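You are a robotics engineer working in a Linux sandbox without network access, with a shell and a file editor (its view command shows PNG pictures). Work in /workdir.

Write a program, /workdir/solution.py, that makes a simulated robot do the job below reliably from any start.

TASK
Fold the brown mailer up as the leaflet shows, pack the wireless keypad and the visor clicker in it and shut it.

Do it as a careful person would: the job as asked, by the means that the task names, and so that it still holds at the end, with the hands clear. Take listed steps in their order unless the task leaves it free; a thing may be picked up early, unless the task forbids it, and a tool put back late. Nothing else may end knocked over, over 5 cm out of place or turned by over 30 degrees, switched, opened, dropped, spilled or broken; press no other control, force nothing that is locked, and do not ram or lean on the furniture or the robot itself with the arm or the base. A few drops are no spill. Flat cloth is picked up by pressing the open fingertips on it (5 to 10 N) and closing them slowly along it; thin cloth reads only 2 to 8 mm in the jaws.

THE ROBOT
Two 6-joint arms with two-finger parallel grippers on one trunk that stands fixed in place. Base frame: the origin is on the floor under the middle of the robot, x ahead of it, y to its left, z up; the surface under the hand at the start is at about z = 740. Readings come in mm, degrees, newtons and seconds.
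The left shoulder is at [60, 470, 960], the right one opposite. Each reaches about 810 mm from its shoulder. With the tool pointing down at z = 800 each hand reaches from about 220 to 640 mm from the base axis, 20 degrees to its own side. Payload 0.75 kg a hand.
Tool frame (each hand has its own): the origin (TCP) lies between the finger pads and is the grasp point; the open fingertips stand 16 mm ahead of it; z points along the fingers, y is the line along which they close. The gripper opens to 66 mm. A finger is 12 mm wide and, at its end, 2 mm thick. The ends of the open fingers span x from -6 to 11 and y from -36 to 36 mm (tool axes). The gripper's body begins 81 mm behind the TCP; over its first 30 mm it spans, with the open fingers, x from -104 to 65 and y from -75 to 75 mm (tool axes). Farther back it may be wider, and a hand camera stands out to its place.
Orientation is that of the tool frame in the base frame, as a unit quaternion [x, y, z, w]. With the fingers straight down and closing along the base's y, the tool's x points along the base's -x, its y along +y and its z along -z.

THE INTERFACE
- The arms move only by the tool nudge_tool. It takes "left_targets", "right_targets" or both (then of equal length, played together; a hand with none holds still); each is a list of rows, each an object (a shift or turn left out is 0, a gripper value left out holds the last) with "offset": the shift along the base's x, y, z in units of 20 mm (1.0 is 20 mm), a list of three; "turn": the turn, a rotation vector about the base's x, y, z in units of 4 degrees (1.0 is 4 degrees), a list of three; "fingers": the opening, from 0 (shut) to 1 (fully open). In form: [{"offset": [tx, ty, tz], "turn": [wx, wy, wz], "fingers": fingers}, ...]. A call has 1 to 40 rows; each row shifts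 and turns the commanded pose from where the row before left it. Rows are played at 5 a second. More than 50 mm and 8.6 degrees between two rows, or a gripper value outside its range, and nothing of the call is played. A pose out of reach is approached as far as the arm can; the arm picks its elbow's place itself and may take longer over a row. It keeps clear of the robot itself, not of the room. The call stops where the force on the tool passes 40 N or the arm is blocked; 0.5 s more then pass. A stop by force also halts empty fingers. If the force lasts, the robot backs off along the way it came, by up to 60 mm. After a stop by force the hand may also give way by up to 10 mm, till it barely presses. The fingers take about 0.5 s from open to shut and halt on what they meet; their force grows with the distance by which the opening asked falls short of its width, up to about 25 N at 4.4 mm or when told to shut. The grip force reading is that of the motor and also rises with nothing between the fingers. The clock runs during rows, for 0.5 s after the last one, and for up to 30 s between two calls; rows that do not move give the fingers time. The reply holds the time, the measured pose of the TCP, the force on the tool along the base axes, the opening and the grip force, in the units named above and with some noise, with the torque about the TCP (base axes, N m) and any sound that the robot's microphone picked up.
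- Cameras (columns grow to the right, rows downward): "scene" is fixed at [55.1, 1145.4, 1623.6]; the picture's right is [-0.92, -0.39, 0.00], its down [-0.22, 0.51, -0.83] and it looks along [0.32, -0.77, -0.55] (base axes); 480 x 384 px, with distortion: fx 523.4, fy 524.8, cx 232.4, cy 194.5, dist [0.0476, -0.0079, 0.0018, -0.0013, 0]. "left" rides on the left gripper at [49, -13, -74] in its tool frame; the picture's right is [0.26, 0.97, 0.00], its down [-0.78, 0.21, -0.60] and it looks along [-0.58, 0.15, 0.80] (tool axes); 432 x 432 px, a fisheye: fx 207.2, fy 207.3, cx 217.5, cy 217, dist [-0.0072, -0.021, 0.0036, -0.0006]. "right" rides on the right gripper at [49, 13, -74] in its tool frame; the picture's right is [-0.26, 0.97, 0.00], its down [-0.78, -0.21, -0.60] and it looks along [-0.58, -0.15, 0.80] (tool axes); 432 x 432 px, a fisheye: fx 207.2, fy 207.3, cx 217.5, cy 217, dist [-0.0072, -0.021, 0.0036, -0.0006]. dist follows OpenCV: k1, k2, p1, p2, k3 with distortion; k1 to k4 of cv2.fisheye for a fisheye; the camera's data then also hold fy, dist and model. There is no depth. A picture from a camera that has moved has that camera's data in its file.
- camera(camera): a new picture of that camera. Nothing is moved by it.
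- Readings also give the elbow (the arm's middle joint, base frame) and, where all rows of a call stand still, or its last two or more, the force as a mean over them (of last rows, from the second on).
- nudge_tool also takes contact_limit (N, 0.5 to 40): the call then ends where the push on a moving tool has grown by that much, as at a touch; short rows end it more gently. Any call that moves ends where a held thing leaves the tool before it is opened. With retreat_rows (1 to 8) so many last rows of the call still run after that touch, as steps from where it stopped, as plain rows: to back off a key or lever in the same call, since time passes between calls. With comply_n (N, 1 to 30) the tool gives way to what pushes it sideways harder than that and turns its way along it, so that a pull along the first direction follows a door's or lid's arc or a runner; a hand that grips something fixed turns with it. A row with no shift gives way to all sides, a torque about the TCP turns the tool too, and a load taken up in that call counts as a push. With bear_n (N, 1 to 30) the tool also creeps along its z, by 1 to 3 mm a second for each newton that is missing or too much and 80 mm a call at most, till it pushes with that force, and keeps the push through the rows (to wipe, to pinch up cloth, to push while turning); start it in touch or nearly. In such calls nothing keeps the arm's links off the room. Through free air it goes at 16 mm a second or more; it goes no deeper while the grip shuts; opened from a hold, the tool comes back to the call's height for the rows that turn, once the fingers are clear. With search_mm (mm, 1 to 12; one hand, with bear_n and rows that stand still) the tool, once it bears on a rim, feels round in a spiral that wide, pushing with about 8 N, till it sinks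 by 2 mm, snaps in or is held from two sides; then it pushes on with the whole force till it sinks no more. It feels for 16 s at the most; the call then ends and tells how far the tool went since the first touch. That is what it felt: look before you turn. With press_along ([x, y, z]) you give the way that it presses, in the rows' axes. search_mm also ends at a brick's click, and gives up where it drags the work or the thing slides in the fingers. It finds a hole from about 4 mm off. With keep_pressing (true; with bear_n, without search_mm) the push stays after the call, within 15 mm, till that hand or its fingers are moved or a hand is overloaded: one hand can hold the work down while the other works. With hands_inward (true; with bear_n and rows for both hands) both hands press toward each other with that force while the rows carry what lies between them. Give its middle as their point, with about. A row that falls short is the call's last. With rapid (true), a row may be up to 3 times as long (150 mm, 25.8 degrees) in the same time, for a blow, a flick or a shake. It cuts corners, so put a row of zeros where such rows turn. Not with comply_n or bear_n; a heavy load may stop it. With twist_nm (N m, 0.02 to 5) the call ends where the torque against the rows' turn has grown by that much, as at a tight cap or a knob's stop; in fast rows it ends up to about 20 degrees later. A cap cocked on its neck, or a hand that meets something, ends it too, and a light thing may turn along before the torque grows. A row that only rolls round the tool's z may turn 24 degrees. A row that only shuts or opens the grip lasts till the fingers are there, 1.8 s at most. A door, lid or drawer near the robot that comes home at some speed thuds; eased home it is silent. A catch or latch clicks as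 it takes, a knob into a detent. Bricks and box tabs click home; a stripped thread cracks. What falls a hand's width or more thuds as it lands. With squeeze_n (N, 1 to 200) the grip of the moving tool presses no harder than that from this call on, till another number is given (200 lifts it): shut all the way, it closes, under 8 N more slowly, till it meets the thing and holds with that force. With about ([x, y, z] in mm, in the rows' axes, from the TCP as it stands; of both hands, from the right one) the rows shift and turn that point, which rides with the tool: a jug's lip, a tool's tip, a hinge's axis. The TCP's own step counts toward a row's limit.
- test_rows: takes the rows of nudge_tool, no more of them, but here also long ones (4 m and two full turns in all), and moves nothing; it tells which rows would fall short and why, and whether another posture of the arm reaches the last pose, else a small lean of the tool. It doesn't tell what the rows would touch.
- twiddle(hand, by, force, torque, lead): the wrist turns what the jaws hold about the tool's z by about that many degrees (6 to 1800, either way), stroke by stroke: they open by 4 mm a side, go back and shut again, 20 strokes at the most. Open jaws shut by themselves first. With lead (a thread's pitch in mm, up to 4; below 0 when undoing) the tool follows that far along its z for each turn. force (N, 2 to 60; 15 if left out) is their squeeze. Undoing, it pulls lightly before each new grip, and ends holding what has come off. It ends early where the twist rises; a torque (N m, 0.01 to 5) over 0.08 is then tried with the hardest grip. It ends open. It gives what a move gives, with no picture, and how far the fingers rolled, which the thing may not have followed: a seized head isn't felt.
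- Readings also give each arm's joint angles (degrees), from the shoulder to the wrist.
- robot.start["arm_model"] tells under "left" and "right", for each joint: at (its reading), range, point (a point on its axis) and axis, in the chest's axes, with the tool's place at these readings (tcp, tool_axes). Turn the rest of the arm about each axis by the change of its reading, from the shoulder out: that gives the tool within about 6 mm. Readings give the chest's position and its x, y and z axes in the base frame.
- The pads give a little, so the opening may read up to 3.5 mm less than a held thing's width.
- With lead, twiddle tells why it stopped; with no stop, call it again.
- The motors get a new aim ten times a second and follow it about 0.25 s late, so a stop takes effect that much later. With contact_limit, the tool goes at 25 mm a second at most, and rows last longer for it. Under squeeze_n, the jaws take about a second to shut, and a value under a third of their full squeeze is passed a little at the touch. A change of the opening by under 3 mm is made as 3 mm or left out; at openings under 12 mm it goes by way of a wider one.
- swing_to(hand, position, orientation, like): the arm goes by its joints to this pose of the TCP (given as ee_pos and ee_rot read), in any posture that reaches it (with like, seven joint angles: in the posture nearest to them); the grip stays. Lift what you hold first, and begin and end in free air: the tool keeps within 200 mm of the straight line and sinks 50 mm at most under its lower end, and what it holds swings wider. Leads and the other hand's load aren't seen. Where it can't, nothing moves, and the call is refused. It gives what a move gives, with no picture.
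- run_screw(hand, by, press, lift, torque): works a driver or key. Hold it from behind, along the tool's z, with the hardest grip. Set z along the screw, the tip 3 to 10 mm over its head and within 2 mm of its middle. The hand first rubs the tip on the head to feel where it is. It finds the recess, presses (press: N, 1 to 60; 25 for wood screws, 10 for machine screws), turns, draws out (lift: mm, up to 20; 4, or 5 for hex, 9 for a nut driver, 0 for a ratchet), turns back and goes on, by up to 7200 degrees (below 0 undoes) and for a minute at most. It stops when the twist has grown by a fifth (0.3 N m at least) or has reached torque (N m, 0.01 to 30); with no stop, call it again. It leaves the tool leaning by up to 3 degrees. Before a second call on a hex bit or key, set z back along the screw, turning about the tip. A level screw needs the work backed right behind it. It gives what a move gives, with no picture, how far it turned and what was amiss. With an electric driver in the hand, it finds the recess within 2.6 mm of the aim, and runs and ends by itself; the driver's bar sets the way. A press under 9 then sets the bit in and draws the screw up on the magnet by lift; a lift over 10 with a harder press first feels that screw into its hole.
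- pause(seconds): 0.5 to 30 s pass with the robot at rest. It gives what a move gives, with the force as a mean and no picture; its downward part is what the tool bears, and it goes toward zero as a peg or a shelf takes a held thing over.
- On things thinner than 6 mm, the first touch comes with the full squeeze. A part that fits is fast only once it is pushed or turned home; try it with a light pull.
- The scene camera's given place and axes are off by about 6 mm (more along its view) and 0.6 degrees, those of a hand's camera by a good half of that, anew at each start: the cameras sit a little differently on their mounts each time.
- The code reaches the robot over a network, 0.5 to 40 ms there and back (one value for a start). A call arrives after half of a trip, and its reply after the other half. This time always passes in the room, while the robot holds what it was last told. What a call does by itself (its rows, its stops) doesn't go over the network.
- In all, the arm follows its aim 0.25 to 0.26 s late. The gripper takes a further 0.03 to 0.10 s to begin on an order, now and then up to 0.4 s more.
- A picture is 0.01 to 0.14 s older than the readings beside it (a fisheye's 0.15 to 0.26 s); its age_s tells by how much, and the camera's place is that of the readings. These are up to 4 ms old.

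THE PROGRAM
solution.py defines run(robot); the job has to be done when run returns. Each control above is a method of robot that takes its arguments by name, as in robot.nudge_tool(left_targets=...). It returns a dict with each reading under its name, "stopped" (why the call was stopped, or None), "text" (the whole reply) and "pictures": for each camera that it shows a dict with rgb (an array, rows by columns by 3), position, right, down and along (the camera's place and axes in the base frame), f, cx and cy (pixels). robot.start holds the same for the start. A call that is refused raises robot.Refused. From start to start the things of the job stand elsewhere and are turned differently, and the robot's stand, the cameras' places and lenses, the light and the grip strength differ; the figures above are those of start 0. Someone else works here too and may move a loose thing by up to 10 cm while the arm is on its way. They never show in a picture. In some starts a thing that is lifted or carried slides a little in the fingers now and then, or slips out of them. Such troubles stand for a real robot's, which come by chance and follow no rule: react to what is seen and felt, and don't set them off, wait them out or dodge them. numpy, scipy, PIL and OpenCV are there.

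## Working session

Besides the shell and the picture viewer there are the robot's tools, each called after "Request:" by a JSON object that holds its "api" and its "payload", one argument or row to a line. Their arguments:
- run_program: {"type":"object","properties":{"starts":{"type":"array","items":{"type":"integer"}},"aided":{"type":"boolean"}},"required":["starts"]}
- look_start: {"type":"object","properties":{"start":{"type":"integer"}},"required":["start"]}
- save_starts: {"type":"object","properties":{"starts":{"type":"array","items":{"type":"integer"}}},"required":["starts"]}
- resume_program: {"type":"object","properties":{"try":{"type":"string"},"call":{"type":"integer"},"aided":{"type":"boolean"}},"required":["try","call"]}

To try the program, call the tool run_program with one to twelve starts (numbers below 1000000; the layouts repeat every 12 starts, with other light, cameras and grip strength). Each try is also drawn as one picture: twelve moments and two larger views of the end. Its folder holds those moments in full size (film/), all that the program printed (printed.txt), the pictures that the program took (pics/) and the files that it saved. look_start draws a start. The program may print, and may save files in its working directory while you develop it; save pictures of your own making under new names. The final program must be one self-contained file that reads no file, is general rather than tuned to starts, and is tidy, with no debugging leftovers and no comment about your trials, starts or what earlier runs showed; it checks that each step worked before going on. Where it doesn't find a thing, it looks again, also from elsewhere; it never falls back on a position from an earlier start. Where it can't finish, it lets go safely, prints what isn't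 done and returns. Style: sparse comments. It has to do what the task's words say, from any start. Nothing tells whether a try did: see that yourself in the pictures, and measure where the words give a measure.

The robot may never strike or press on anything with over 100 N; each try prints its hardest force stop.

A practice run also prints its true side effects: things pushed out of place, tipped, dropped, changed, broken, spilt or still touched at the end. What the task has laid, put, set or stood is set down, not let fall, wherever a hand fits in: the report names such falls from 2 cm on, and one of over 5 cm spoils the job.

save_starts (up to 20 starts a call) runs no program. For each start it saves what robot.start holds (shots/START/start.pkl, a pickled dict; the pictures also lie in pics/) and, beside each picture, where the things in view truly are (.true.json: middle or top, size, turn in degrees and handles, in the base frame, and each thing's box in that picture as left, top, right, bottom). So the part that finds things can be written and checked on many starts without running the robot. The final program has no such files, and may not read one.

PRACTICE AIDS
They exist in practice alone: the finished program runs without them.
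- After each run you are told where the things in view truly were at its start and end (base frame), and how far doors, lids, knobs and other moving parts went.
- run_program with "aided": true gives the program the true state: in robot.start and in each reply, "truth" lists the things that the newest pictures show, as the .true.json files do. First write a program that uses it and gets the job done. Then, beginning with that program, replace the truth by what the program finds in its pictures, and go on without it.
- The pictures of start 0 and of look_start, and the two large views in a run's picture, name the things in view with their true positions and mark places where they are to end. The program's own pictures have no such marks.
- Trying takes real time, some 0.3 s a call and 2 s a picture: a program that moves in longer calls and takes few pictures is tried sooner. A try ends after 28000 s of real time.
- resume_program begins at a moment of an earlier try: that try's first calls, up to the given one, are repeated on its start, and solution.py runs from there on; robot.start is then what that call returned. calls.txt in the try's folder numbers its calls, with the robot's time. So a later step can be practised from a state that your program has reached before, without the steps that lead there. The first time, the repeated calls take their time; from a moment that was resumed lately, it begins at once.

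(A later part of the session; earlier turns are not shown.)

```bash
cd /workdir && ls && wc -l src/*.py dev/*.py
```

```text
dev
pics
runs
shots
solution.py
src
start0
tools_truth.py
v
   192 src/a_geom.py
    82 src/b_model.py
    80 src/c_fit.py
   226 src/d_arms.py
    45 src/e_calib.py
    96 src/f_shape.py
    76 src/g_world.py
   234 src/h_touch.py
   135 src/i_find.py
   108 src/j_look.py
   249 src/k_move.py
   207 src/l_fold.py
    12 src/m_shut.py
    12 src/z_run.py
    30 dev/base.py
    20 dev/cal1.py
    23 dev/cal2.py
    33 dev/e1.py
    41 dev/e2.py
    31 dev/e3.py
    30 dev/e4.py
    34 dev/e5.py
    34 dev/e5_walls.py
    12 dev/e6.py
    30 dev/e7.py
    34 dev/e8.py
    19 dev/e9.py
    53 dev/exp.py
    46 dev/fit0.py
     9 dev/fk.py
    11 dev/fr1.py
    16 dev/g1.py
    25 dev/g2.py
   114 dev/harness.py
    75 dev/harness_old.py
    10 dev/keys.py
    40 dev/kin.py
    10 dev/lg.py
  1754 dev/lib.py
     6 dev/mk.py
    40 dev/off.py
    12 dev/r1.py
     7 dev/r2.py
    89 dev/s2.py
     2 dev/sd.py
    18 dev/sheet.py
    55 dev/st.py
    20 dev/sv.py
     8 dev/t1.py
     7 dev/t10.py
     8 dev/t11.py
     9 dev/t2.py
    10 dev/t3.py
    10 dev/t4.py
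     5 dev/t5.py
     8 dev/t6.py
     7 dev/t7.py
    17 dev/t8.py
    11 dev/t9.py
    19 dev/top.py
     5 dev/x.py
  4661 total
```

```bash
cd /workdir && cat src/a_geom.py src/b_model.py src/d_arms.py
```

```text
from itertools import product

import cv2
import numpy as np
from numpy.linalg import inv, norm
from scipy.ndimage import gaussian_filter, map_coordinates
from scipy.optimize import least_squares, minimize
from scipy.spatial import ConvexHull
from scipy.spatial.transform import Rotation

TABLE = 740.0
HANDS = ("left", "right")
SIDE = {"left": -1, "right": 1}
OTHER = {"left": "right", "right": "left"}
UP = np.array([0.0, 0.0, 1.0])


class Trouble(Exception):
    """A step that could not be done."""


# ---------------------------------------------------------------- geometry

def pose(p=(0, 0, 0), R=np.eye(3)):
    T = np.eye(4)
    T[:3, :3], T[:3, 3] = R, p
    return T


def unit(v):
    v = np.asarray(v, float)
    return v / (norm(v, axis=-1, keepdims=True) + 1e-12)


def sin(deg):
    return np.sin(np.radians(deg))


def cos(deg):
    return np.cos(np.radians(deg))


def heading(v):
    return np.degrees(np.arctan2(v[1], v[0]))


def wrap(deg):
    return (deg + 180) % 360 - 180


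def rot(axis, deg):
    R, i, j = np.eye(3), (axis + 1) % 3, (axis + 2) % 3
    R[i, i] = R[j, j] = cos(deg)
    R[j, i], R[i, j] = sin(deg), -sin(deg)
    return R


def turn(vector):
    return cv2.Rodrigues(np.radians(np.asarray(vector, float)))[0]


def turn_of(R):
    return Rotation.from_matrix(R[:3, :3]).as_rotvec(degrees=True)


def aim(z, y):
    z, y = unit(z), np.asarray(y, float)
    y = unit(y - z * (y @ z))
    return np.array([np.cross(y, z), y, z]).T


def at(T, points):
    return np.asarray(points, float) @ T[:3, :3].T + T[:3, 3]


def small(x):
    return pose(x[:3], turn(x[3:6]))


def on_table(x, y, yaw):
    return pose((x, y, TABLE), rot(2, yaw))


def shifted(T, v):
    return pose(T[:3, 3] + v, T[:3, :3])


def between(A, B, t):
    R = turn(t * turn_of(B[:3, :3] @ A[:3, :3].T)) @ A[:3, :3]
    return pose(A[:3, 3] + t * (B[:3, 3] - A[:3, 3]), R)


DOWN = aim((0, 0, -1), (0, 1, 0))


# -------------------------------------------------------------- kinematics

Q_LOW = np.array([-175.0, -104, 2, -175, -105, -175])
Q_HIGH = np.array([175.0, 70, 178, 175, 126, 175])
FLANGE = aim((1, 0, 0), (0, 1, 0))
UPPER_ARM = np.hypot(60, 300)


def shoulder(hand):
    return np.array([60.0, -470.0 * SIDE[hand], 960.0])


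def chain(hand, q):
    """The tool's pose, and a point and the axis of each joint."""
    s, p, R = SIDE[hand], shoulder(hand), np.eye(3)
    links = ((2, s, q[0], (0, 0, 0)), (1, 1, q[1], (60, 0, 300)), (1, 1, q[2] - 90, (200, 0, 0)),
             (0, s, q[3], (100, 0, 0)), (1, 1, q[4], (105, 0, 0)), (0, s, q[5], (95, 0, 0)))
    points, axes = [], []
    for axis, sign, angle, link in links:
        points.append(p)
        axes.append(sign * R[:, axis])
        R = R @ rot(axis, sign * angle)
        p = p + R @ link
    return pose(p, R @ FLANGE), np.array(points), np.array(axes)


def forward(hand, q):
    return chain(hand, q)[0]


def postures(hand, T):
    """Both wrist postures that give this pose, whatever the joints' ranges."""
    s, w = SIDE[hand], T[:3, 3] - 200 * T[:3, 2] - shoulder(hand)
    r, d = np.hypot(w[0], w[1]), norm(w)
    if not 20 < d < UPPER_ARM + 299.9:
        return []
    lean = 90 - heading((r, w[2])) - np.degrees(np.arccos((UPPER_ARM ** 2 + d * d - 9e4) / (2 * UPPER_ARM * d)))
    q2 = lean - heading((300, 60))
    dip = heading((r - UPPER_ARM * sin(lean), UPPER_ARM * cos(lean) - w[2]))
    R = (rot(2, heading(w)) @ rot(1, dip)).T @ T[:3, :3] @ FLANGE.T
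    bend = np.degrees(np.arccos(np.clip(R[0, 0], -1, 1)))
    return [np.array([s * heading(w), q2, dip + 90 - q2, s * heading((-k * R[2, 0], k * R[1, 0])), k * bend,
                      s * heading((k * R[0, 2], k * R[0, 1]))]) for k in (1, -1)]


# ----------------------------------------------------------------- cameras

class View:
    """One picture with its lens and its place."""

    def __init__(self, picture):
        self.rgb = np.asarray(picture["rgb"])
        self.lens = picture
        self.fisheye = picture.get("model") == "fisheye"
        self.dist = np.array(picture.get("dist", np.zeros(5)), float)
        self.focus = np.array([picture["f"], picture.get("fy", picture["f"])])
        self.centre = np.array([picture["cx"], picture["cy"]])
        u, _, v = np.linalg.svd(np.array([picture["right"], picture["down"], picture["along"]], float).T)
        self.given = pose(picture["position"], u @ v)
        self.T = self.given
        self.smooth = gaussian_filter(self.rgb.astype(np.float32), (0.6, 0.6, 0))
        self.light = self.smooth.mean(2)
        self.white = np.percentile(self.light, 85)
        self.warm = (self.smooth[..., 0] - self.smooth[..., 2]) / (3 * self.light + 0.1 * self.white)

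    def project(self, points, T=None):
        T = self.T if T is None else T
        Q, d = (np.asarray(points, float) - T[:3, 3]) @ T[:3, :3], self.dist
        if self.fisheye:
            r = np.hypot(Q[..., 0], Q[..., 1]) + 1e-9
            a = np.minimum(np.arctan2(r, Q[..., 2]), 1.7)
            b = a * a
            xy = Q[..., :2] * (a * (1 + b * (d[0] + b * (d[1] + b * (d[2] + b * d[3])))) / r)[..., None]
        else:
            x, y = np.moveaxis(np.clip(Q[..., :2] / np.maximum(Q[..., 2:], 1), -1.2, 1.2), -1, 0)
            b = x * x + y * y
            k = 1 + b * (d[0] + b * (d[1] + b * d[4]))
            xy = np.stack([x * k + 2 * d[2] * x * y + d[3] * (b + 2 * x * x),
                           y * k + d[2] * (b + 2 * y * y) + 2 * d[3] * x * y], -1)
        return xy * self.focus + self.centre

    def rays(self, pixels, T=None):
        T = self.T if T is None else T
        want = (np.asarray(pixels, float) - self.centre) / self.focus
        xy = want.copy()
        for _ in range(7):
            r = norm(xy, axis=-1, keepdims=True) + 1e-9
            D = np.concatenate([xy * np.sin(r) / r, np.cos(r)] if self.fisheye else [xy, np.ones_like(r)], -1)
            xy += want - (self.project(100 * D, np.eye(4)) - self.centre) / self.focus
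        return unit(D) @ T[:3, :3].T

    def inside(self, pixels, border=3):
        ok = np.all((pixels > border) & (pixels < np.array(self.light.shape[::-1]) - 1 - border), -1)
        return ok & (norm(pixels - self.centre, axis=-1) < 218 - border) if self.fisheye else ok

    def sample(self, layer, pixels):
        return map_coordinates(layer, [pixels[..., 1], pixels[..., 0]], order=1, mode="nearest")


# -------------------------------------------------------------- the mailer
# Its frame lies on the table under the middle of the floor panel: x to the right, y toward the lid.

CARD = 3.0
HALF_X, HALF_Y, WALL = 88.5, 56.5, 61.0


def both_halves(half):
    return half + [(-x, y) for x, y in reversed(half)]


def blank():
    """Panel name: parent, a point of its crease, the way it lies from there, its outline."""
    panels = {
        "floor": (None, (0, 0), (0, 1), both_halves([(88.5, -56.5), (88.5, 56.5)])),
        "front": ("floor", (0, -56.5), (0, -1), both_halves([(85, -117.3), (85, -56.5)])),
        "back": ("floor", (0, 56.5), (0, 1), both_halves([(85, 56.5), (85, 117.5)])),
        "lid": ("back", (0, 117.5), (0, 1), both_halves([(77, 117.5), (77, 227)])),
        "tuck": ("lid", (0, 227), (0, 1), both_halves([(72, 227), (72, 264), (69.5, 273), (63, 279.5), (54, 282)])),
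    }
    ear = [(85, 59), (133, 59), (137, 63), (137, 99.5), (113, 114.5), (85, 114.5)]
    wing = [(77, 120), (90, 123), (102, 130), (112, 139.5), (121, 151.5), (128, 166), (128, 202.5), (77, 221.5)]
    for hand, s in SIDE.items():
        for name, parent, x, outline in (
                ("front ear", "front", 85, [(x, -y) for x, y in reversed(ear)]),
                ("back ear", "back", 85, ear),
                ("outer", "floor", 88.5, [(88.5, -57.7), (149.3, -57.7), (149.3, 57.7), (88.5, 57.7)]),
                ("top", hand + " outer", 149.3, [(149.3, -53.7), (156.3, -53.7), (156.3, 53.7), (149.3, 53.7)]),
                ("inner", hand + " top", 156.3, [(156.3, -53.7), (215, -51.7), (215, 51.7), (156.3, 53.7)]),
                ("wing", "lid", 77, wing)):
            panels[hand + " " + name] = (parent, (s * x, 0), (s, 0), [(s * a, b) for a, b in outline[::s]])
    return {name: (parent, np.array([*crease, CARD / 2]), np.array([*way, 0.0]), np.array(outline, float))
            for name, (parent, crease, way, outline) in panels.items()}


PANELS = blank()
CREASES = [name for name in PANELS if name != "floor"]


def unfold(M, angles):
    """For each panel, the transform from the flat blank to where it is now."""
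    frames = {"floor": M}
    for name in CREASES:
        parent, crease, way, _ = PANELS[name]
        R = turn(np.cross(way, UP) * angles.get(name, 0.0))
        frames[name] = frames[parent] @ pose(crease - R @ crease, R)
    return frames


def rim_samples(step=5.0):
    """Points along each panel's outline: the panel, the point, the outward normal."""
    rows = []
    for k, (_, _, _, outline) in enumerate(PANELS.values()):
        for a, b in zip(outline, np.roll(outline, -1, 0)):
            n, out = int(norm(b - a) / step), unit((b[1] - a[1], a[0] - b[0]))
            rows += [(k, *(a + (b - a) * (i + 0.5) / n), CARD / 2, *out, 0) for i in range(n)]
    rows = np.array(rows)
    return rows[:, 0].astype(int), rows[:, 1:4], rows[:, 4:7]


RIM_PANEL, RIM_POINT, RIM_OUT = rim_samples()


def depth_in(outline, xy):
    """How far points lie inside a convex outline."""
    edge = np.roll(outline, -1, 0) - outline
    out = unit(edge[:, ::-1] * (1, -1))
    return ((outline * out).sum(1) - xy @ out.T).min(-1)


def cast(frames, eye, rays, grow=0.0):
    """For each ray, the distance to the first panel that it meets, and that panel's number."""
    best, which = np.full(len(rays), np.inf), np.full(len(rays), -1)
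    for k, name in enumerate(PANELS):
        F = frames[name]
        o, d = (eye - F[:3, 3]) @ F[:3, :3], rays @ F[:3, :3]
        t = (CARD / 2 - o[2]) / np.where(np.abs(d[:, 2]) < 1e-6, 1e-6, d[:, 2])
        hit = (t > 0) & (t < best) & (depth_in(PANELS[name][3], o[:2] + t[:, None] * d[:, :2]) > -grow)
        best[hit], which[hit] = t[hit], k
    return best, which


# ---------------------------------------------------------------- the arms

STIFFNESS = np.array([2.8, 3.9, 5, 3, 3, 3])  # N m per degree
SAG = np.array([[0, 0.29, 0, 0.8, 0, 0], [0, 0.13, 0, 0.42, 0, 0]])  # degrees per N m of weight, each way


class Arm:
    """One arm: its calibration, the pose that it is told and the lag of its joints."""

    SPREAD = np.array([3, 3, 3, 4, 4, 4, 8, 8, 6, 3.5, 3.5, 8, 0.35, 0.35, 0.35])

    def __init__(self, hand, reply):
        self.hand = hand
        self.error = np.zeros(15)  # joint zeros, shift of the foot, camera mount
        self.lag = np.array([[-0.22, -0.1, -0.55, -0.05, -0.35, -0.25], [0.06, 0.8, 0.0, 0.2, 0.2, 0.15]])
        self.way = np.zeros(6)
        self.push = np.zeros(3)  # the force that the fingertips are to exert
        self.opening = 66.0
        self.load = []  # what it carries: solids with their poses in the tool's frame
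        self.lost = False  # whether a stop has left the commanded pose in doubt
        self.update(reply)
        self.told = self.read
        self.goal = self.q

    def update(self, reply):
        h = self.hand
        self.read = pose(reply[h + "_ee_pos"], Rotation.from_quat(reply[h + "_ee_rot"]).as_matrix())
        self.angles = np.delete(np.array(reply[h + "_joint angles"], float), 2)
        self.width = reply[h + "_grip_width"]
        self.force = np.array(reply.get(h + "_mean force", reply[h + "_ft_force"]), float)

    def corrected(self, read, angles, error):
        nominal, true = forward(self.hand, angles), forward(self.hand, angles + error[:6])
        return pose(read[:3, 3] + (true - nominal)[:3, 3] + error[6:9], true[:3, :3] @ nominal[:3, :3].T @ read[:3, :3])

    @property
    def T(self):
        return self.corrected(self.read, self.angles, self.error)

    @property
    def q(self):
        found = self.postures(self.T)
        return min(found, key=lambda q: np.abs(q - self.angles).sum()) if found else self.angles

    @property
    def target(self):
        return self.pose_at(self.goal)

    def pose_at(self, q):
        return shifted(forward(self.hand, q + self.error[:6]), self.error[6:9])

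    def postures(self, T):
        return [q - self.error[:6] for q in postures(self.hand, shifted(T, -self.error[6:9]))]

    def solve(self, T, margin=2.0):
        """The joint readings for a true pose, with the wrist bent down and clear of its singularity."""
        for q in self.postures(T)[:1]:
            if q[4] > 8 + margin and np.all(q > Q_LOW + margin) and np.all(q < Q_HIGH - margin):
                return q
        return None

    def lead(self, q, way):
        T, points, axes = chain(self.hand, q)
        masses = ((0.9, 1, points[1:3].mean(0)), (0.8, 2, points[3]), (0.2, 3, points[4]), (0.8, 5, at(T, (0, 0, -110))))
        weight = sum(9.81e-3 * kg * np.cross(points - p, axes)[:, 2] * (np.arange(6) <= last) for kg, last, p in masses)
        lag = self.lag + SAG * weight
        load = np.cross(axes, at(T, TIP) - points) @ self.push / 1000 / STIFFNESS
        told = q + load + np.where(way == 0, lag.mean(0), np.where(way < 0, lag[0], lag[1]))
        return forward(self.hand, np.clip(told, Q_LOW + 0.5, Q_HIGH - 0.5))


def rows_between(A, B):
    return int(max(norm(B[:3, 3] - A[:3, 3]) / 48, norm(turn_of(B @ inv(A))) / 8.3)) + 1


class Hands:
    """Moves both arms in true coordinates."""

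    def __init__(self, robot):
        self.robot, self.reply, self.clicks = robot, robot.start, 0
        self.arms = {h: Arm(h, robot.start) for h in HANDS}

    def __getitem__(self, hand):
        return self.arms[hand]

    def take(self, reply):
        self.reply = reply
        self.clicks += reply["text"].count("click")
        for arm in self.arms.values():
            arm.update(reply)

    def swing(self, hand, q):
        arm = self[hand]
        T = arm.lead(q, np.zeros(6))
        try:
            self.take(self.robot.swing_to(hand=hand, position=T[:3, 3].tolist(), like=np.insert(q, 2, 0).tolist(),
                                          orientation=Rotation.from_matrix(T[:3, :3]).as_quat().tolist()))
        except self.robot.Refused:
            return False
        arm.told, arm.goal, arm.way, arm.lost = T, q, np.zeros(6), False
        return True

    def send(self, told, still=0, openings=(), **options):
        """Plays lists of commanded poses. Returns whether they ran to their end."""
        count = max(map(len, told.values()))
        rows = {h: [] for h in told}
        now, before = {h: self[h].told for h in told}, {h: self[h].read for h in HANDS}
        for i in range(count):
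            to = {h: path[min(i, len(path) - 1)] for h, path in told.items()}
            n = max(rows_between(now[h], to[h]) for h in told)
            for h in told:
                self[h].opening = float(openings[h][i]) if h in openings else self[h].opening
                rows[h] += n * [{"offset": ((to[h] - now[h])[:3, 3] / (20 * n)).tolist(),
                                 "turn": (turn_of(to[h] @ inv(now[h])) / (4 * n)).tolist(),
                                 "fingers": self[h].opening / 66}]
            now = to
        for h in told:
            rows[h] += still * [{"fingers": self[h].opening / 66}]
        for i in range(0, len(rows[h]), 40):
            self.take(self.robot.nudge_tool(**{h + "_targets": r[i:i + 40] for h, r in rows.items()}, **options))
            if self.reply["stopped"] or "out of reach" in self.reply["text"]:
                self.interrupted(told, before)
                return False
        for h in told:
            self[h].told = now[h]
        return True

    def interrupted(self, moving, before):
        """A stop sets both commanded poses to the measured ones; the idle hand is put back as it was."""
        for h in moving:
            arm = self[h]
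            arm.goal, arm.way, arm.push, arm.lost = arm.q, np.zeros(6), np.zeros(3), True
            arm.told = arm.lead(arm.goal, arm.way)
        for h in HANDS:
            if h not in moving and self.reply["stopped"]:
                arm, wanted = self[h], self[h].told
                step = {"offset": ((wanted - before[h])[:3, 3] / 60).tolist(), "turn": (turn_of(wanted @ inv(before[h])) / 12).tolist()}
                self.take(self.robot.nudge_tool(**{h + "_targets": 3 * [step]}))

    def run(self, paths, still=0, pushes=(), **options):
        """Follows lists of joint readings, leading each joint by its friction. Pushes are forces along the way."""
        told = {}
        for h, path in paths.items():
            arm, told[h] = self[h], []
            last = arm.goal
            for i, q in enumerate(path):
                arm.push = pushes[h][i] if h in pushes else arm.push
                moved = np.abs(q - last) > 0.08
                arm.way = np.where(moved, np.sign(q - last), arm.way)
                last = np.where(moved, q, last)
                told[h].append(arm.lead(q, arm.way))
            arm.goal = path[-1]
        return self.send(told, still, **options)

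    def joint_path(self, hand, poses):
        path = [self[hand].solve(T, 0.5) for T in poses]
        if any(q is None for q in path):
            raise Trouble(f"the {hand} arm cannot reach")
        return path

    def line(self, hand, T, step=15.0, start=None):
        A = self[hand].target if start is None else start
        n = int(max(norm((T - A)[:3, 3]) / step, norm(turn_of(T @ inv(A))) / min(6.0, step))) + 1
        return [between(A, T, (i + 1) / n) for i in range(n)]

    def follow(self, hand, poses, still=0, **options):
        return self.run({hand: self.joint_path(hand, poses)}, still, **options)

    def move(self, hand, T, step=15.0, still=0, **options):
        return self.follow(hand, self.line(hand, T, step), still, **options)

    def arc(self, hand, q, start=None):
        start = self[hand].goal if start is None else start
        n = int(np.max(np.abs(q - start) * (1.8, 1.8, 1.8, 1, 1, 1)) / 7) + 1
        return [start + (q - start) * (i + 1) / n for i in range(n)]

    def settle(self, hand, within=1.0, tries=5):
        """Works the friction out of a hand that is in free air."""
        arm = self[hand]
        for _ in range(tries):
            if norm(at(arm.T, (0, 0, 16)) - at(arm.target, (0, 0, 16))) < within:
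                break
            miss = arm.goal - arm.q
            for j in np.flatnonzero(arm.way):
                k = int(arm.way[j] > 0)
                arm.lag[k, j] += np.clip(0.8 * miss[j], -0.7, 0.7) * (j not in (3, 5))
            arm.way = np.where(np.abs(miss) > (0.05, 0.06, 0.07, 0.3, 0.15, 0.5), np.sign(miss), 0)
            self.send({hand: [arm.lead(arm.goal, arm.way)]}, 1)
        arm.way = np.zeros(6)
        self.send({hand: [arm.lead(arm.goal, arm.way)]})
        return norm((arm.T - arm.target)[:3, 3])

    def touch(self, hand, way=-UP, most=16):
        """Creeps on till the fingertips are held back. Returns whether they were."""
        arm, start = self[hand], self[hand].target
        for step in range(2, most + 1, 2):
            self.follow(hand, [shifted(start, step * way)])
            if (at(arm.target, TIP) - at(arm.T, TIP)) @ way > 2.8:
                return True
        return False

    def press(self, hand, newtons):
        """Bears down where the hand is now."""
        arm = self[hand]
        arm.goal, arm.way, arm.push = arm.q, np.array([0, np.sign(newtons), 0, 0, 0, 0]), -newtons * UP
        self.send({hand: [between(arm.told, arm.lead(arm.goal, arm.way), t) for t in (0.5, 1)]}, 1)

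    def grip(self, hand, opening, **options):
        self[hand].opening = opening
        self.send({hand: [self[hand].told]}, 3, **options)
        return self[hand].width

    def look(self, camera):
        view = View(self.robot.camera(camera=camera)["pictures"][camera])
        view.camera = camera
        if camera in HANDS:
            arm = self[camera]
            view.read, view.angles = arm.read, arm.angles
            view.T = self.camera_pose(view, arm.error)
        return view

    def camera_pose(self, view, error):
        tool = self[view.camera].corrected(view.read, view.angles, error)
        return tool @ inv(view.read) @ view.given @ small(error[9:])
```

```bash
cd /workdir && cat src/c_fit.py src/e_calib.py src/f_shape.py src/g_world.py
```

```text
# ------------------------------------------------- fitting it to pictures

def rim_now(frames, index, lift):
    F = np.array([frames[name] for name in PANELS])[RIM_PANEL[index]]
    return np.einsum("nij,nj->ni", F[:, :3, :3], RIM_POINT[index] + lift[:, None] * UP) + F[:, :3, 3]


def silhouette(view, frames):
    """The rim samples that show against the background: number, face, pixel, outward way in the picture."""
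    index, eye = np.arange(len(RIM_PANEL)), view.T[:3, 3]
    R = np.array([frames[name][:3, :3] for name in PANELS])[RIM_PANEL]
    P = rim_now(frames, index, np.zeros(len(index)))
    out, face = np.einsum("nij,nj->ni", R, RIM_OUT), R[:, :, 2]
    sight = unit(P - eye)
    across = unit(np.cross(sight, np.cross(face, out)))
    across *= np.sign((across * out).sum(1))[:, None]
    lift = CARD / 2 * np.sign((across * face).sum(1))
    P = P + lift[:, None] * face
    far = norm(P - eye, axis=1)
    beside = unit(P + across * (3.5 * far / view.focus[0] + 1.5)[:, None] - eye)
    pixel = view.project(P)
    along = unit(view.project(P + 0.5 * np.cross(face, out)) - pixel)
    way = along[:, ::-1] * (1, -1)
    way *= np.sign(((view.project(P + 0.5 * across) - pixel) * way).sum(1))[:, None]
    ok = (cast(frames, eye, beside)[1] < 0) & view.inside(pixel, 5) & (np.abs((sight * face).sum(1)) > 0.15)
    return index[ok], lift[ok], pixel[ok], way[ok]


def match_edges(view, frames, reach):
    """Seeks the step from brown to not brown near each silhouette sample."""
    index, lift, pixel, way = silhouette(view, frames)
    steps = np.arange(-reach - 2, reach + 2.1, 0.5)
    line = pixel[:, None] + way[:, None] * steps[:, None]
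    warm, light = view.sample(view.warm, line), view.sample(view.light, line)
    lit = view.inside(line) & (light > 0.36 * view.white)
    drop = (warm[:, :-8] - warm[:, 8:]) * lit[:, :-8] * lit[:, 8:]
    slope = warm[:, 3:-5] - warm[:, 5:-3]
    k = np.clip(((drop > 0.045) * slope).argmax(1), 1, slope.shape[1] - 2)
    i = np.arange(len(k))
    a, b, c = slope[i, k - 1], slope[i, k], slope[i, k + 1]
    offset = steps[k + 4] + 0.25 * np.clip((a - c) / np.minimum(a - 2 * b + c, -1e-9), -1, 1)
    ok = drop[i, k] > 0.045
    seen = lit[:, len(steps) // 2 - 4] & lit[:, len(steps) // 2 + 4]
    return index[ok], lift[ok], (pixel + way * offset[:, None])[ok], way[ok], int(seen.sum())


def locate_camera(view, frames, reach=28):
    """Moves the view's camera till the mailer's outline fits. Returns the number and share of samples that do."""
    for r in [r for r in (28, 20, 12, 6) if r <= reach] + [3, 2]:
        index, lift, found, way, seen = match_edges(view, frames, r)
        if len(index) < 40:
            return 0, 0.0
        P = rim_now(frames, index, lift)
        fit = least_squares(lambda x: ((view.project(P, view.T @ small(x)) - found) * way).sum(1),
                            np.zeros(6), loss="cauchy", f_scale=max(0.5, r / 6), max_nfev=12)
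        view.T = view.T @ small(fit.x)
    good = np.abs(fit.fun) < 1
    view.matches = index[good], lift[good], found[good], way[good]
    return int(good.sum()), good.sum() / max(seen, 1)


def fit_mailer(views, M, angles, free=(), reaches=(12, 6, 3, 2)):
    """Fits the mailer's place, and the free creases, to views. Returns them with the share of samples that fit."""
    def state(x):
        return M @ pose((x[0], x[1], 0), rot(2, x[2])), {**angles, **{n: angles.get(n, 0) + d for n, d in zip(free, x[3:])}}

    def misses(x):
        frames = unfold(*state(x))
        return np.concatenate([((view.project(rim_now(frames, index, lift)) - found) * way).sum(1)
                               for view, (index, lift, found, way, _) in zip(views, matches)] + [x / spread])

    x, spread = np.zeros(3 + len(free)), np.array([15, 15, 8] + [20] * len(free))
    for reach in reaches:
        frames = unfold(*state(x))
        matches = [match_edges(view, frames, reach) for view in views]
        fit = least_squares(misses, x, loss="cauchy", f_scale=max(0.7, reach / 5), max_nfev=8)
        x = fit.x
    return *state(x), (np.abs(fit.fun[:-len(x)]) < 1.5).sum() / max(1, sum(m[4] for m in matches))


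# ------------------------------------------------------------- calibration

def calibrate(hands, views, place):
    """Fits both arms' errors, and the flat blank's place, to views of it. Returns the place and the residual."""
    data = []
    for view in views:
        index, lift, found, way = [a[::3] for a in view.matches]
        data.append((view, RIM_POINT[index] + lift[:, None] * UP, found, way))

    def misses(x):
        errors = dict(zip(HANDS, x[:30].reshape(2, 15)))
        out = [x[:30] / np.tile(Arm.SPREAD, 2), (x[30:] - place) / 50]
        for view, P, found, way in data:
            T = hands.camera_pose(view, errors[view.camera])
            e = ((view.project(at(on_table(*x[30:]), P), T) - found) * way).sum(1)
            out.append(0.7 * e / (1 + (e / 2) ** 2) ** 0.25)
        return np.concatenate(out)

    x = least_squares(misses, np.concatenate([hands[h].error for h in HANDS] + [place]), max_nfev=12).x
    for h, error in zip(HANDS, x[:30].reshape(2, 15)):
        hands[h].error = error
    return x[30:], np.sqrt(np.mean(misses(x)[len(x):] ** 2))


def viewpoints(arm, M, count, allowed):
    """Postures with well spread wrist angles whose camera sees the blank."""
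    rng, found = np.random.default_rng(1), []
    for _ in range(2500):
        R = turn(rng.uniform(0, 45) * rot(2, rng.uniform(0, 360))[0]) @ rot(2, rng.uniform(0, 360)) @ DOWN
        sight = R @ (-0.75, -0.15 * SIDE[arm.hand], 0.64)
        if sight[2] > -0.7:
            continue
        eye = at(M, (rng.uniform(-40, 40), rng.uniform(10, 70), 0)) + sight / sight[2] * rng.uniform(180, 250)
        T = pose(eye - R @ (49, 0, -74), R)
        q = arm.solve(T, 7)
        if q is not None and abs(q[3]) < 75 and T[2, 3] > 850 and 260 < T[0, 3] < 440 and at(T, (0, 0, -200))[0] > 190:
            found.append(q)
    found = np.array([q for q in found[:400] if allowed(q)] + [PARK])
    chosen = [found[np.abs(found - np.median(found, 0)).sum(1).argmin()]]
    for _ in range(count - 1):
        gaps = norm((found[:, None] - np.array(chosen)) * (2, 2, 1.5, 1, 1.3, 0.5), axis=2).min(1)
        chosen.append(found[gaps.argmax()])
    return sorted(chosen, key=lambda q: q[5])


# ------------------------------------------------------- the hand's shape

class Solid:
    """A convex body, from slices (z, x from, x to, y from, y to)."""

    def __init__(self, *slices, step=15.0):
        rings = np.array([[(a, c, z), (b, c, z), (b, d, z), (a, d, z)] for z, a, b, c, d in slices], float)
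        self.slices, corners = slices, rings.reshape(-1, 3)
        self.low, self.high = corners.min(0), corners.max(0)
        self.planes = np.unique(ConvexHull(corners).equations.round(3), axis=0)
        edges = [*zip(corners, np.roll(rings, 1, 1).reshape(-1, 3)), *zip(corners[:-4], corners[4:])]
        self.points = np.unique(np.vstack([np.linspace(a, b, int(norm(b - a) / step) + 2) for a, b in edges]), axis=0)

    def gap(self, T, points):
        """The least distance to the points, up to FAR."""
        P = (points - T[:3, 3]) @ T[:3, :3]
        P = P[((P > self.low - FAR) & (P < self.high + FAR)).all(1)]
        return (P @ self.planes[:, :3].T + self.planes[:, 3]).max(1, initial=-np.inf).min(initial=FAR)


FAR = 30.0
FINGER = Solid((16, -3, 8, 0, 2), (0, -6.5, 11.5, 0, 8.5), (-25, -15.5, 21, 0, 18), (-52, -26, 31.5, 1, 26),
               (-73, -17, 25, 3, 25), step=8.0)
BODY = [Solid((-72, -14, 25, -76, 76), (-101, -14, 25, -76, 76)),
        Solid((-72, 25, 62, -24, 24), (-83, 25, 67, -24, 24), (-93, 25, 60, -24, 24)),
        Solid((-80, -37, 20, -20, 20), (-135, -37, 20, -22, 22), (-230, -30, 30, -32, 32)),
        Solid((-98, -112, -106, -23, 23), (-120, -123, -37, -23, 23), (-143, -78, -37, -23, 23))]
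FOREARM = Solid((0, -32, 32, -35, 35), (330, -32, 32, -35, 35), step=25.0)
TIP = np.array([2.5, 0, 16])


def hand_parts(T, opening):
    """The hand's solids with their poses; the two fingers come first."""
    return [(FINGER, T @ pose((0, s * opening / 2, 0), np.diag([1.0, s, 1]))) for s in (1, -1)] + [(b, T) for b in BODY]


def arm_parts(arm, q, opening=None):
    T, joints, axes = chain(arm.hand, q + arm.error[:6])
    forearm = pose(joints[4] + arm.error[6:9], aim(joints[2] - joints[4], axes[4]))
    T = shifted(T, arm.error[6:9])
    return (hand_parts(T, arm.opening if opening is None else opening) + [(FOREARM, forearm)]
            + [(solid, T @ grip) for solid, grip in arm.load])


def surface(solids):
    return np.vstack([at(T, solid.points) for solid, T in solids])


def gap_to(solids, points):
    return min(solid.gap(T, points) for solid, T in solids)


def gap_between(A, B):
    return min(gap_to(A, surface(B)), gap_to(B, surface(A)))


def card_samples(step=8.0):
    rows = {}
    for k, (name, (_, _, _, outline)) in enumerate(PANELS.items()):
        low, high = outline.min(0), outline.max(0)
        grid = np.stack(np.meshgrid(*[np.arange(a + 3, b, step) for a, b in zip(low, high)]), -1).reshape(-1, 2)
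        xy = np.vstack([grid[depth_in(outline, grid) > 2], outline, RIM_POINT[RIM_PANEL == k, :2]])
        rows[name] = np.c_[xy, np.full(len(xy), CARD / 2)]
    return rows


CARD_POINTS = card_samples()


def card_points(frames, without=()):
    return np.vstack([at(frames[name], P) for name, P in CARD_POINTS.items() if name not in without])


def lean(tilt, toward, roll=0):
    """The tool, tilted to point toward a heading. Unrolled, its camera is below and its fingers close across."""
    return rot(2, toward) @ rot(1, -tilt) @ DOWN @ rot(2, roll)


def stances(*columns):
    """All combinations of the values, those that stay nearest to each column's first one coming first."""
    return [values for _, values in sorted((sum(i for i, _ in row), tuple(v for _, v in row))
                                           for row in product(*map(enumerate, columns)))]


def tip_at(point, R, tip=TIP):
    return pose(point - R @ tip, R)


def tip_against(point, way, R, opening=0.0, finger=0):
    """The pose in which a fingertip, or both, pushing along a way just meets the face through a point."""
    ys = [s * (opening / 2 + t) for s in ([finger] if finger else [1, -1]) for t in (0, 2)]
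    corners = np.array([(x, y, 16) for x in (-3, 8) for y in ys]) @ R.T
    middle = corners.mean(0)
    return pose(point - middle - way * ((corners - middle) @ way).max(), R)


# ---------------------------------------------------- moving in free air

PLATE_X, PLATE_Z = 188.0, 850.0
PARK = np.array([25, 5, 95, 0, 75, 25.0])


class World:
    """What is known of the table top, and ways through it."""

    def __init__(self, hands):
        self.hands = hands
        self.M, self.angles = None, {}
        self.obstacles = {}

    def frames(self, **more):
        return unfold(self.M, {**self.angles, **more})

    def room(self, hand, other=None):
        """A function that gives the clearance of a posture from the furniture and the other arm."""
        arm, mate = self.hands[hand], self.hands[OTHER[hand]]
        fixed = list(self.obstacles.values()) + (arm_parts(mate, mate.goal) if other is None else other)
        points = surface(fixed)

        def clearance(parts):
            P = surface(parts)
            plate = np.maximum(P[:, 0] - PLATE_X, P[:, 2] - PLATE_Z).min()
            return min(plate, surface(parts[2:])[:, 2].min() - TABLE, gap_to(parts, points), gap_to(fixed, P))

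        return clearance

    def travel(self, hand, q, margin=14.0):
        """Goes to a posture through free air, by way of other postures if need be."""
        arm, room, card = self.hands[hand], self.room(hand), card_points(self.frames())

        def clearance(q):
            parts = arm_parts(arm, q)
            return min(room(parts), gap_to(parts, card), surface(parts[:2])[:, 2].min() - TABLE)

        def free(a, b):
            n = int(np.abs((b - a) * (9, 9, 7, 3, 4, 2)).sum() / 14) + 1
            for t in sorted(np.arange(1, n + 1) / n, key=lambda t: (t * 8) % 1):
                p = a + t * (b - a)
                need = min([margin] + [gap - 2 + 0.2 * np.abs((p - end) * (9, 9, 7, 3, 4, 2)).sum() for end, gap in ends])
                if clearance(p) < need:
                    return False
            return True

        def near(q):
            T = arm.pose_at(q)
            way = rng.uniform(0, 90) * UP - rng.uniform(0, 70) * T[:3, 2] + rng.normal(0, 25, 3) * (tries > 6)
            return arm.solve(shifted(T, way))

        start, rng = arm.goal, np.random.default_rng(0)
        ends = [(end, clearance(end)) for end in (start, q)]
        forth, back, route = [[start]], [[q]], [q] if free(start, q) else None
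        for tries in range(120):
            if route:
                break
            mine, theirs = (forth, back) if tries % 2 == 0 else (back, forth)
            branch = mine[rng.integers(len(mine))]
            via = near(branch[-1])
            if via is not None and tries > 12 and rng.random() < 0.4:
                via += rng.random() * (PARK - via) * (1, 1, 1, 1, 1, 0)
            if via is not None and free(branch[-1], via):
                mine.append(branch + [via])
                link = next((other for other in theirs if free(via, other[-1])), None)
                if link:
                    route = (mine[-1] + link[::-1] if mine is forth else link + mine[-1][::-1])[1:]
        if not route:
            raise Trouble(f"the {hand} hand finds no free way")
        path = [p for a, b in zip([start] + route, route) for p in self.hands.arc(hand, b, a)]
        self.hands.run({hand: path})
        if arm.lost:
            self.hands.swing(hand, q)
```

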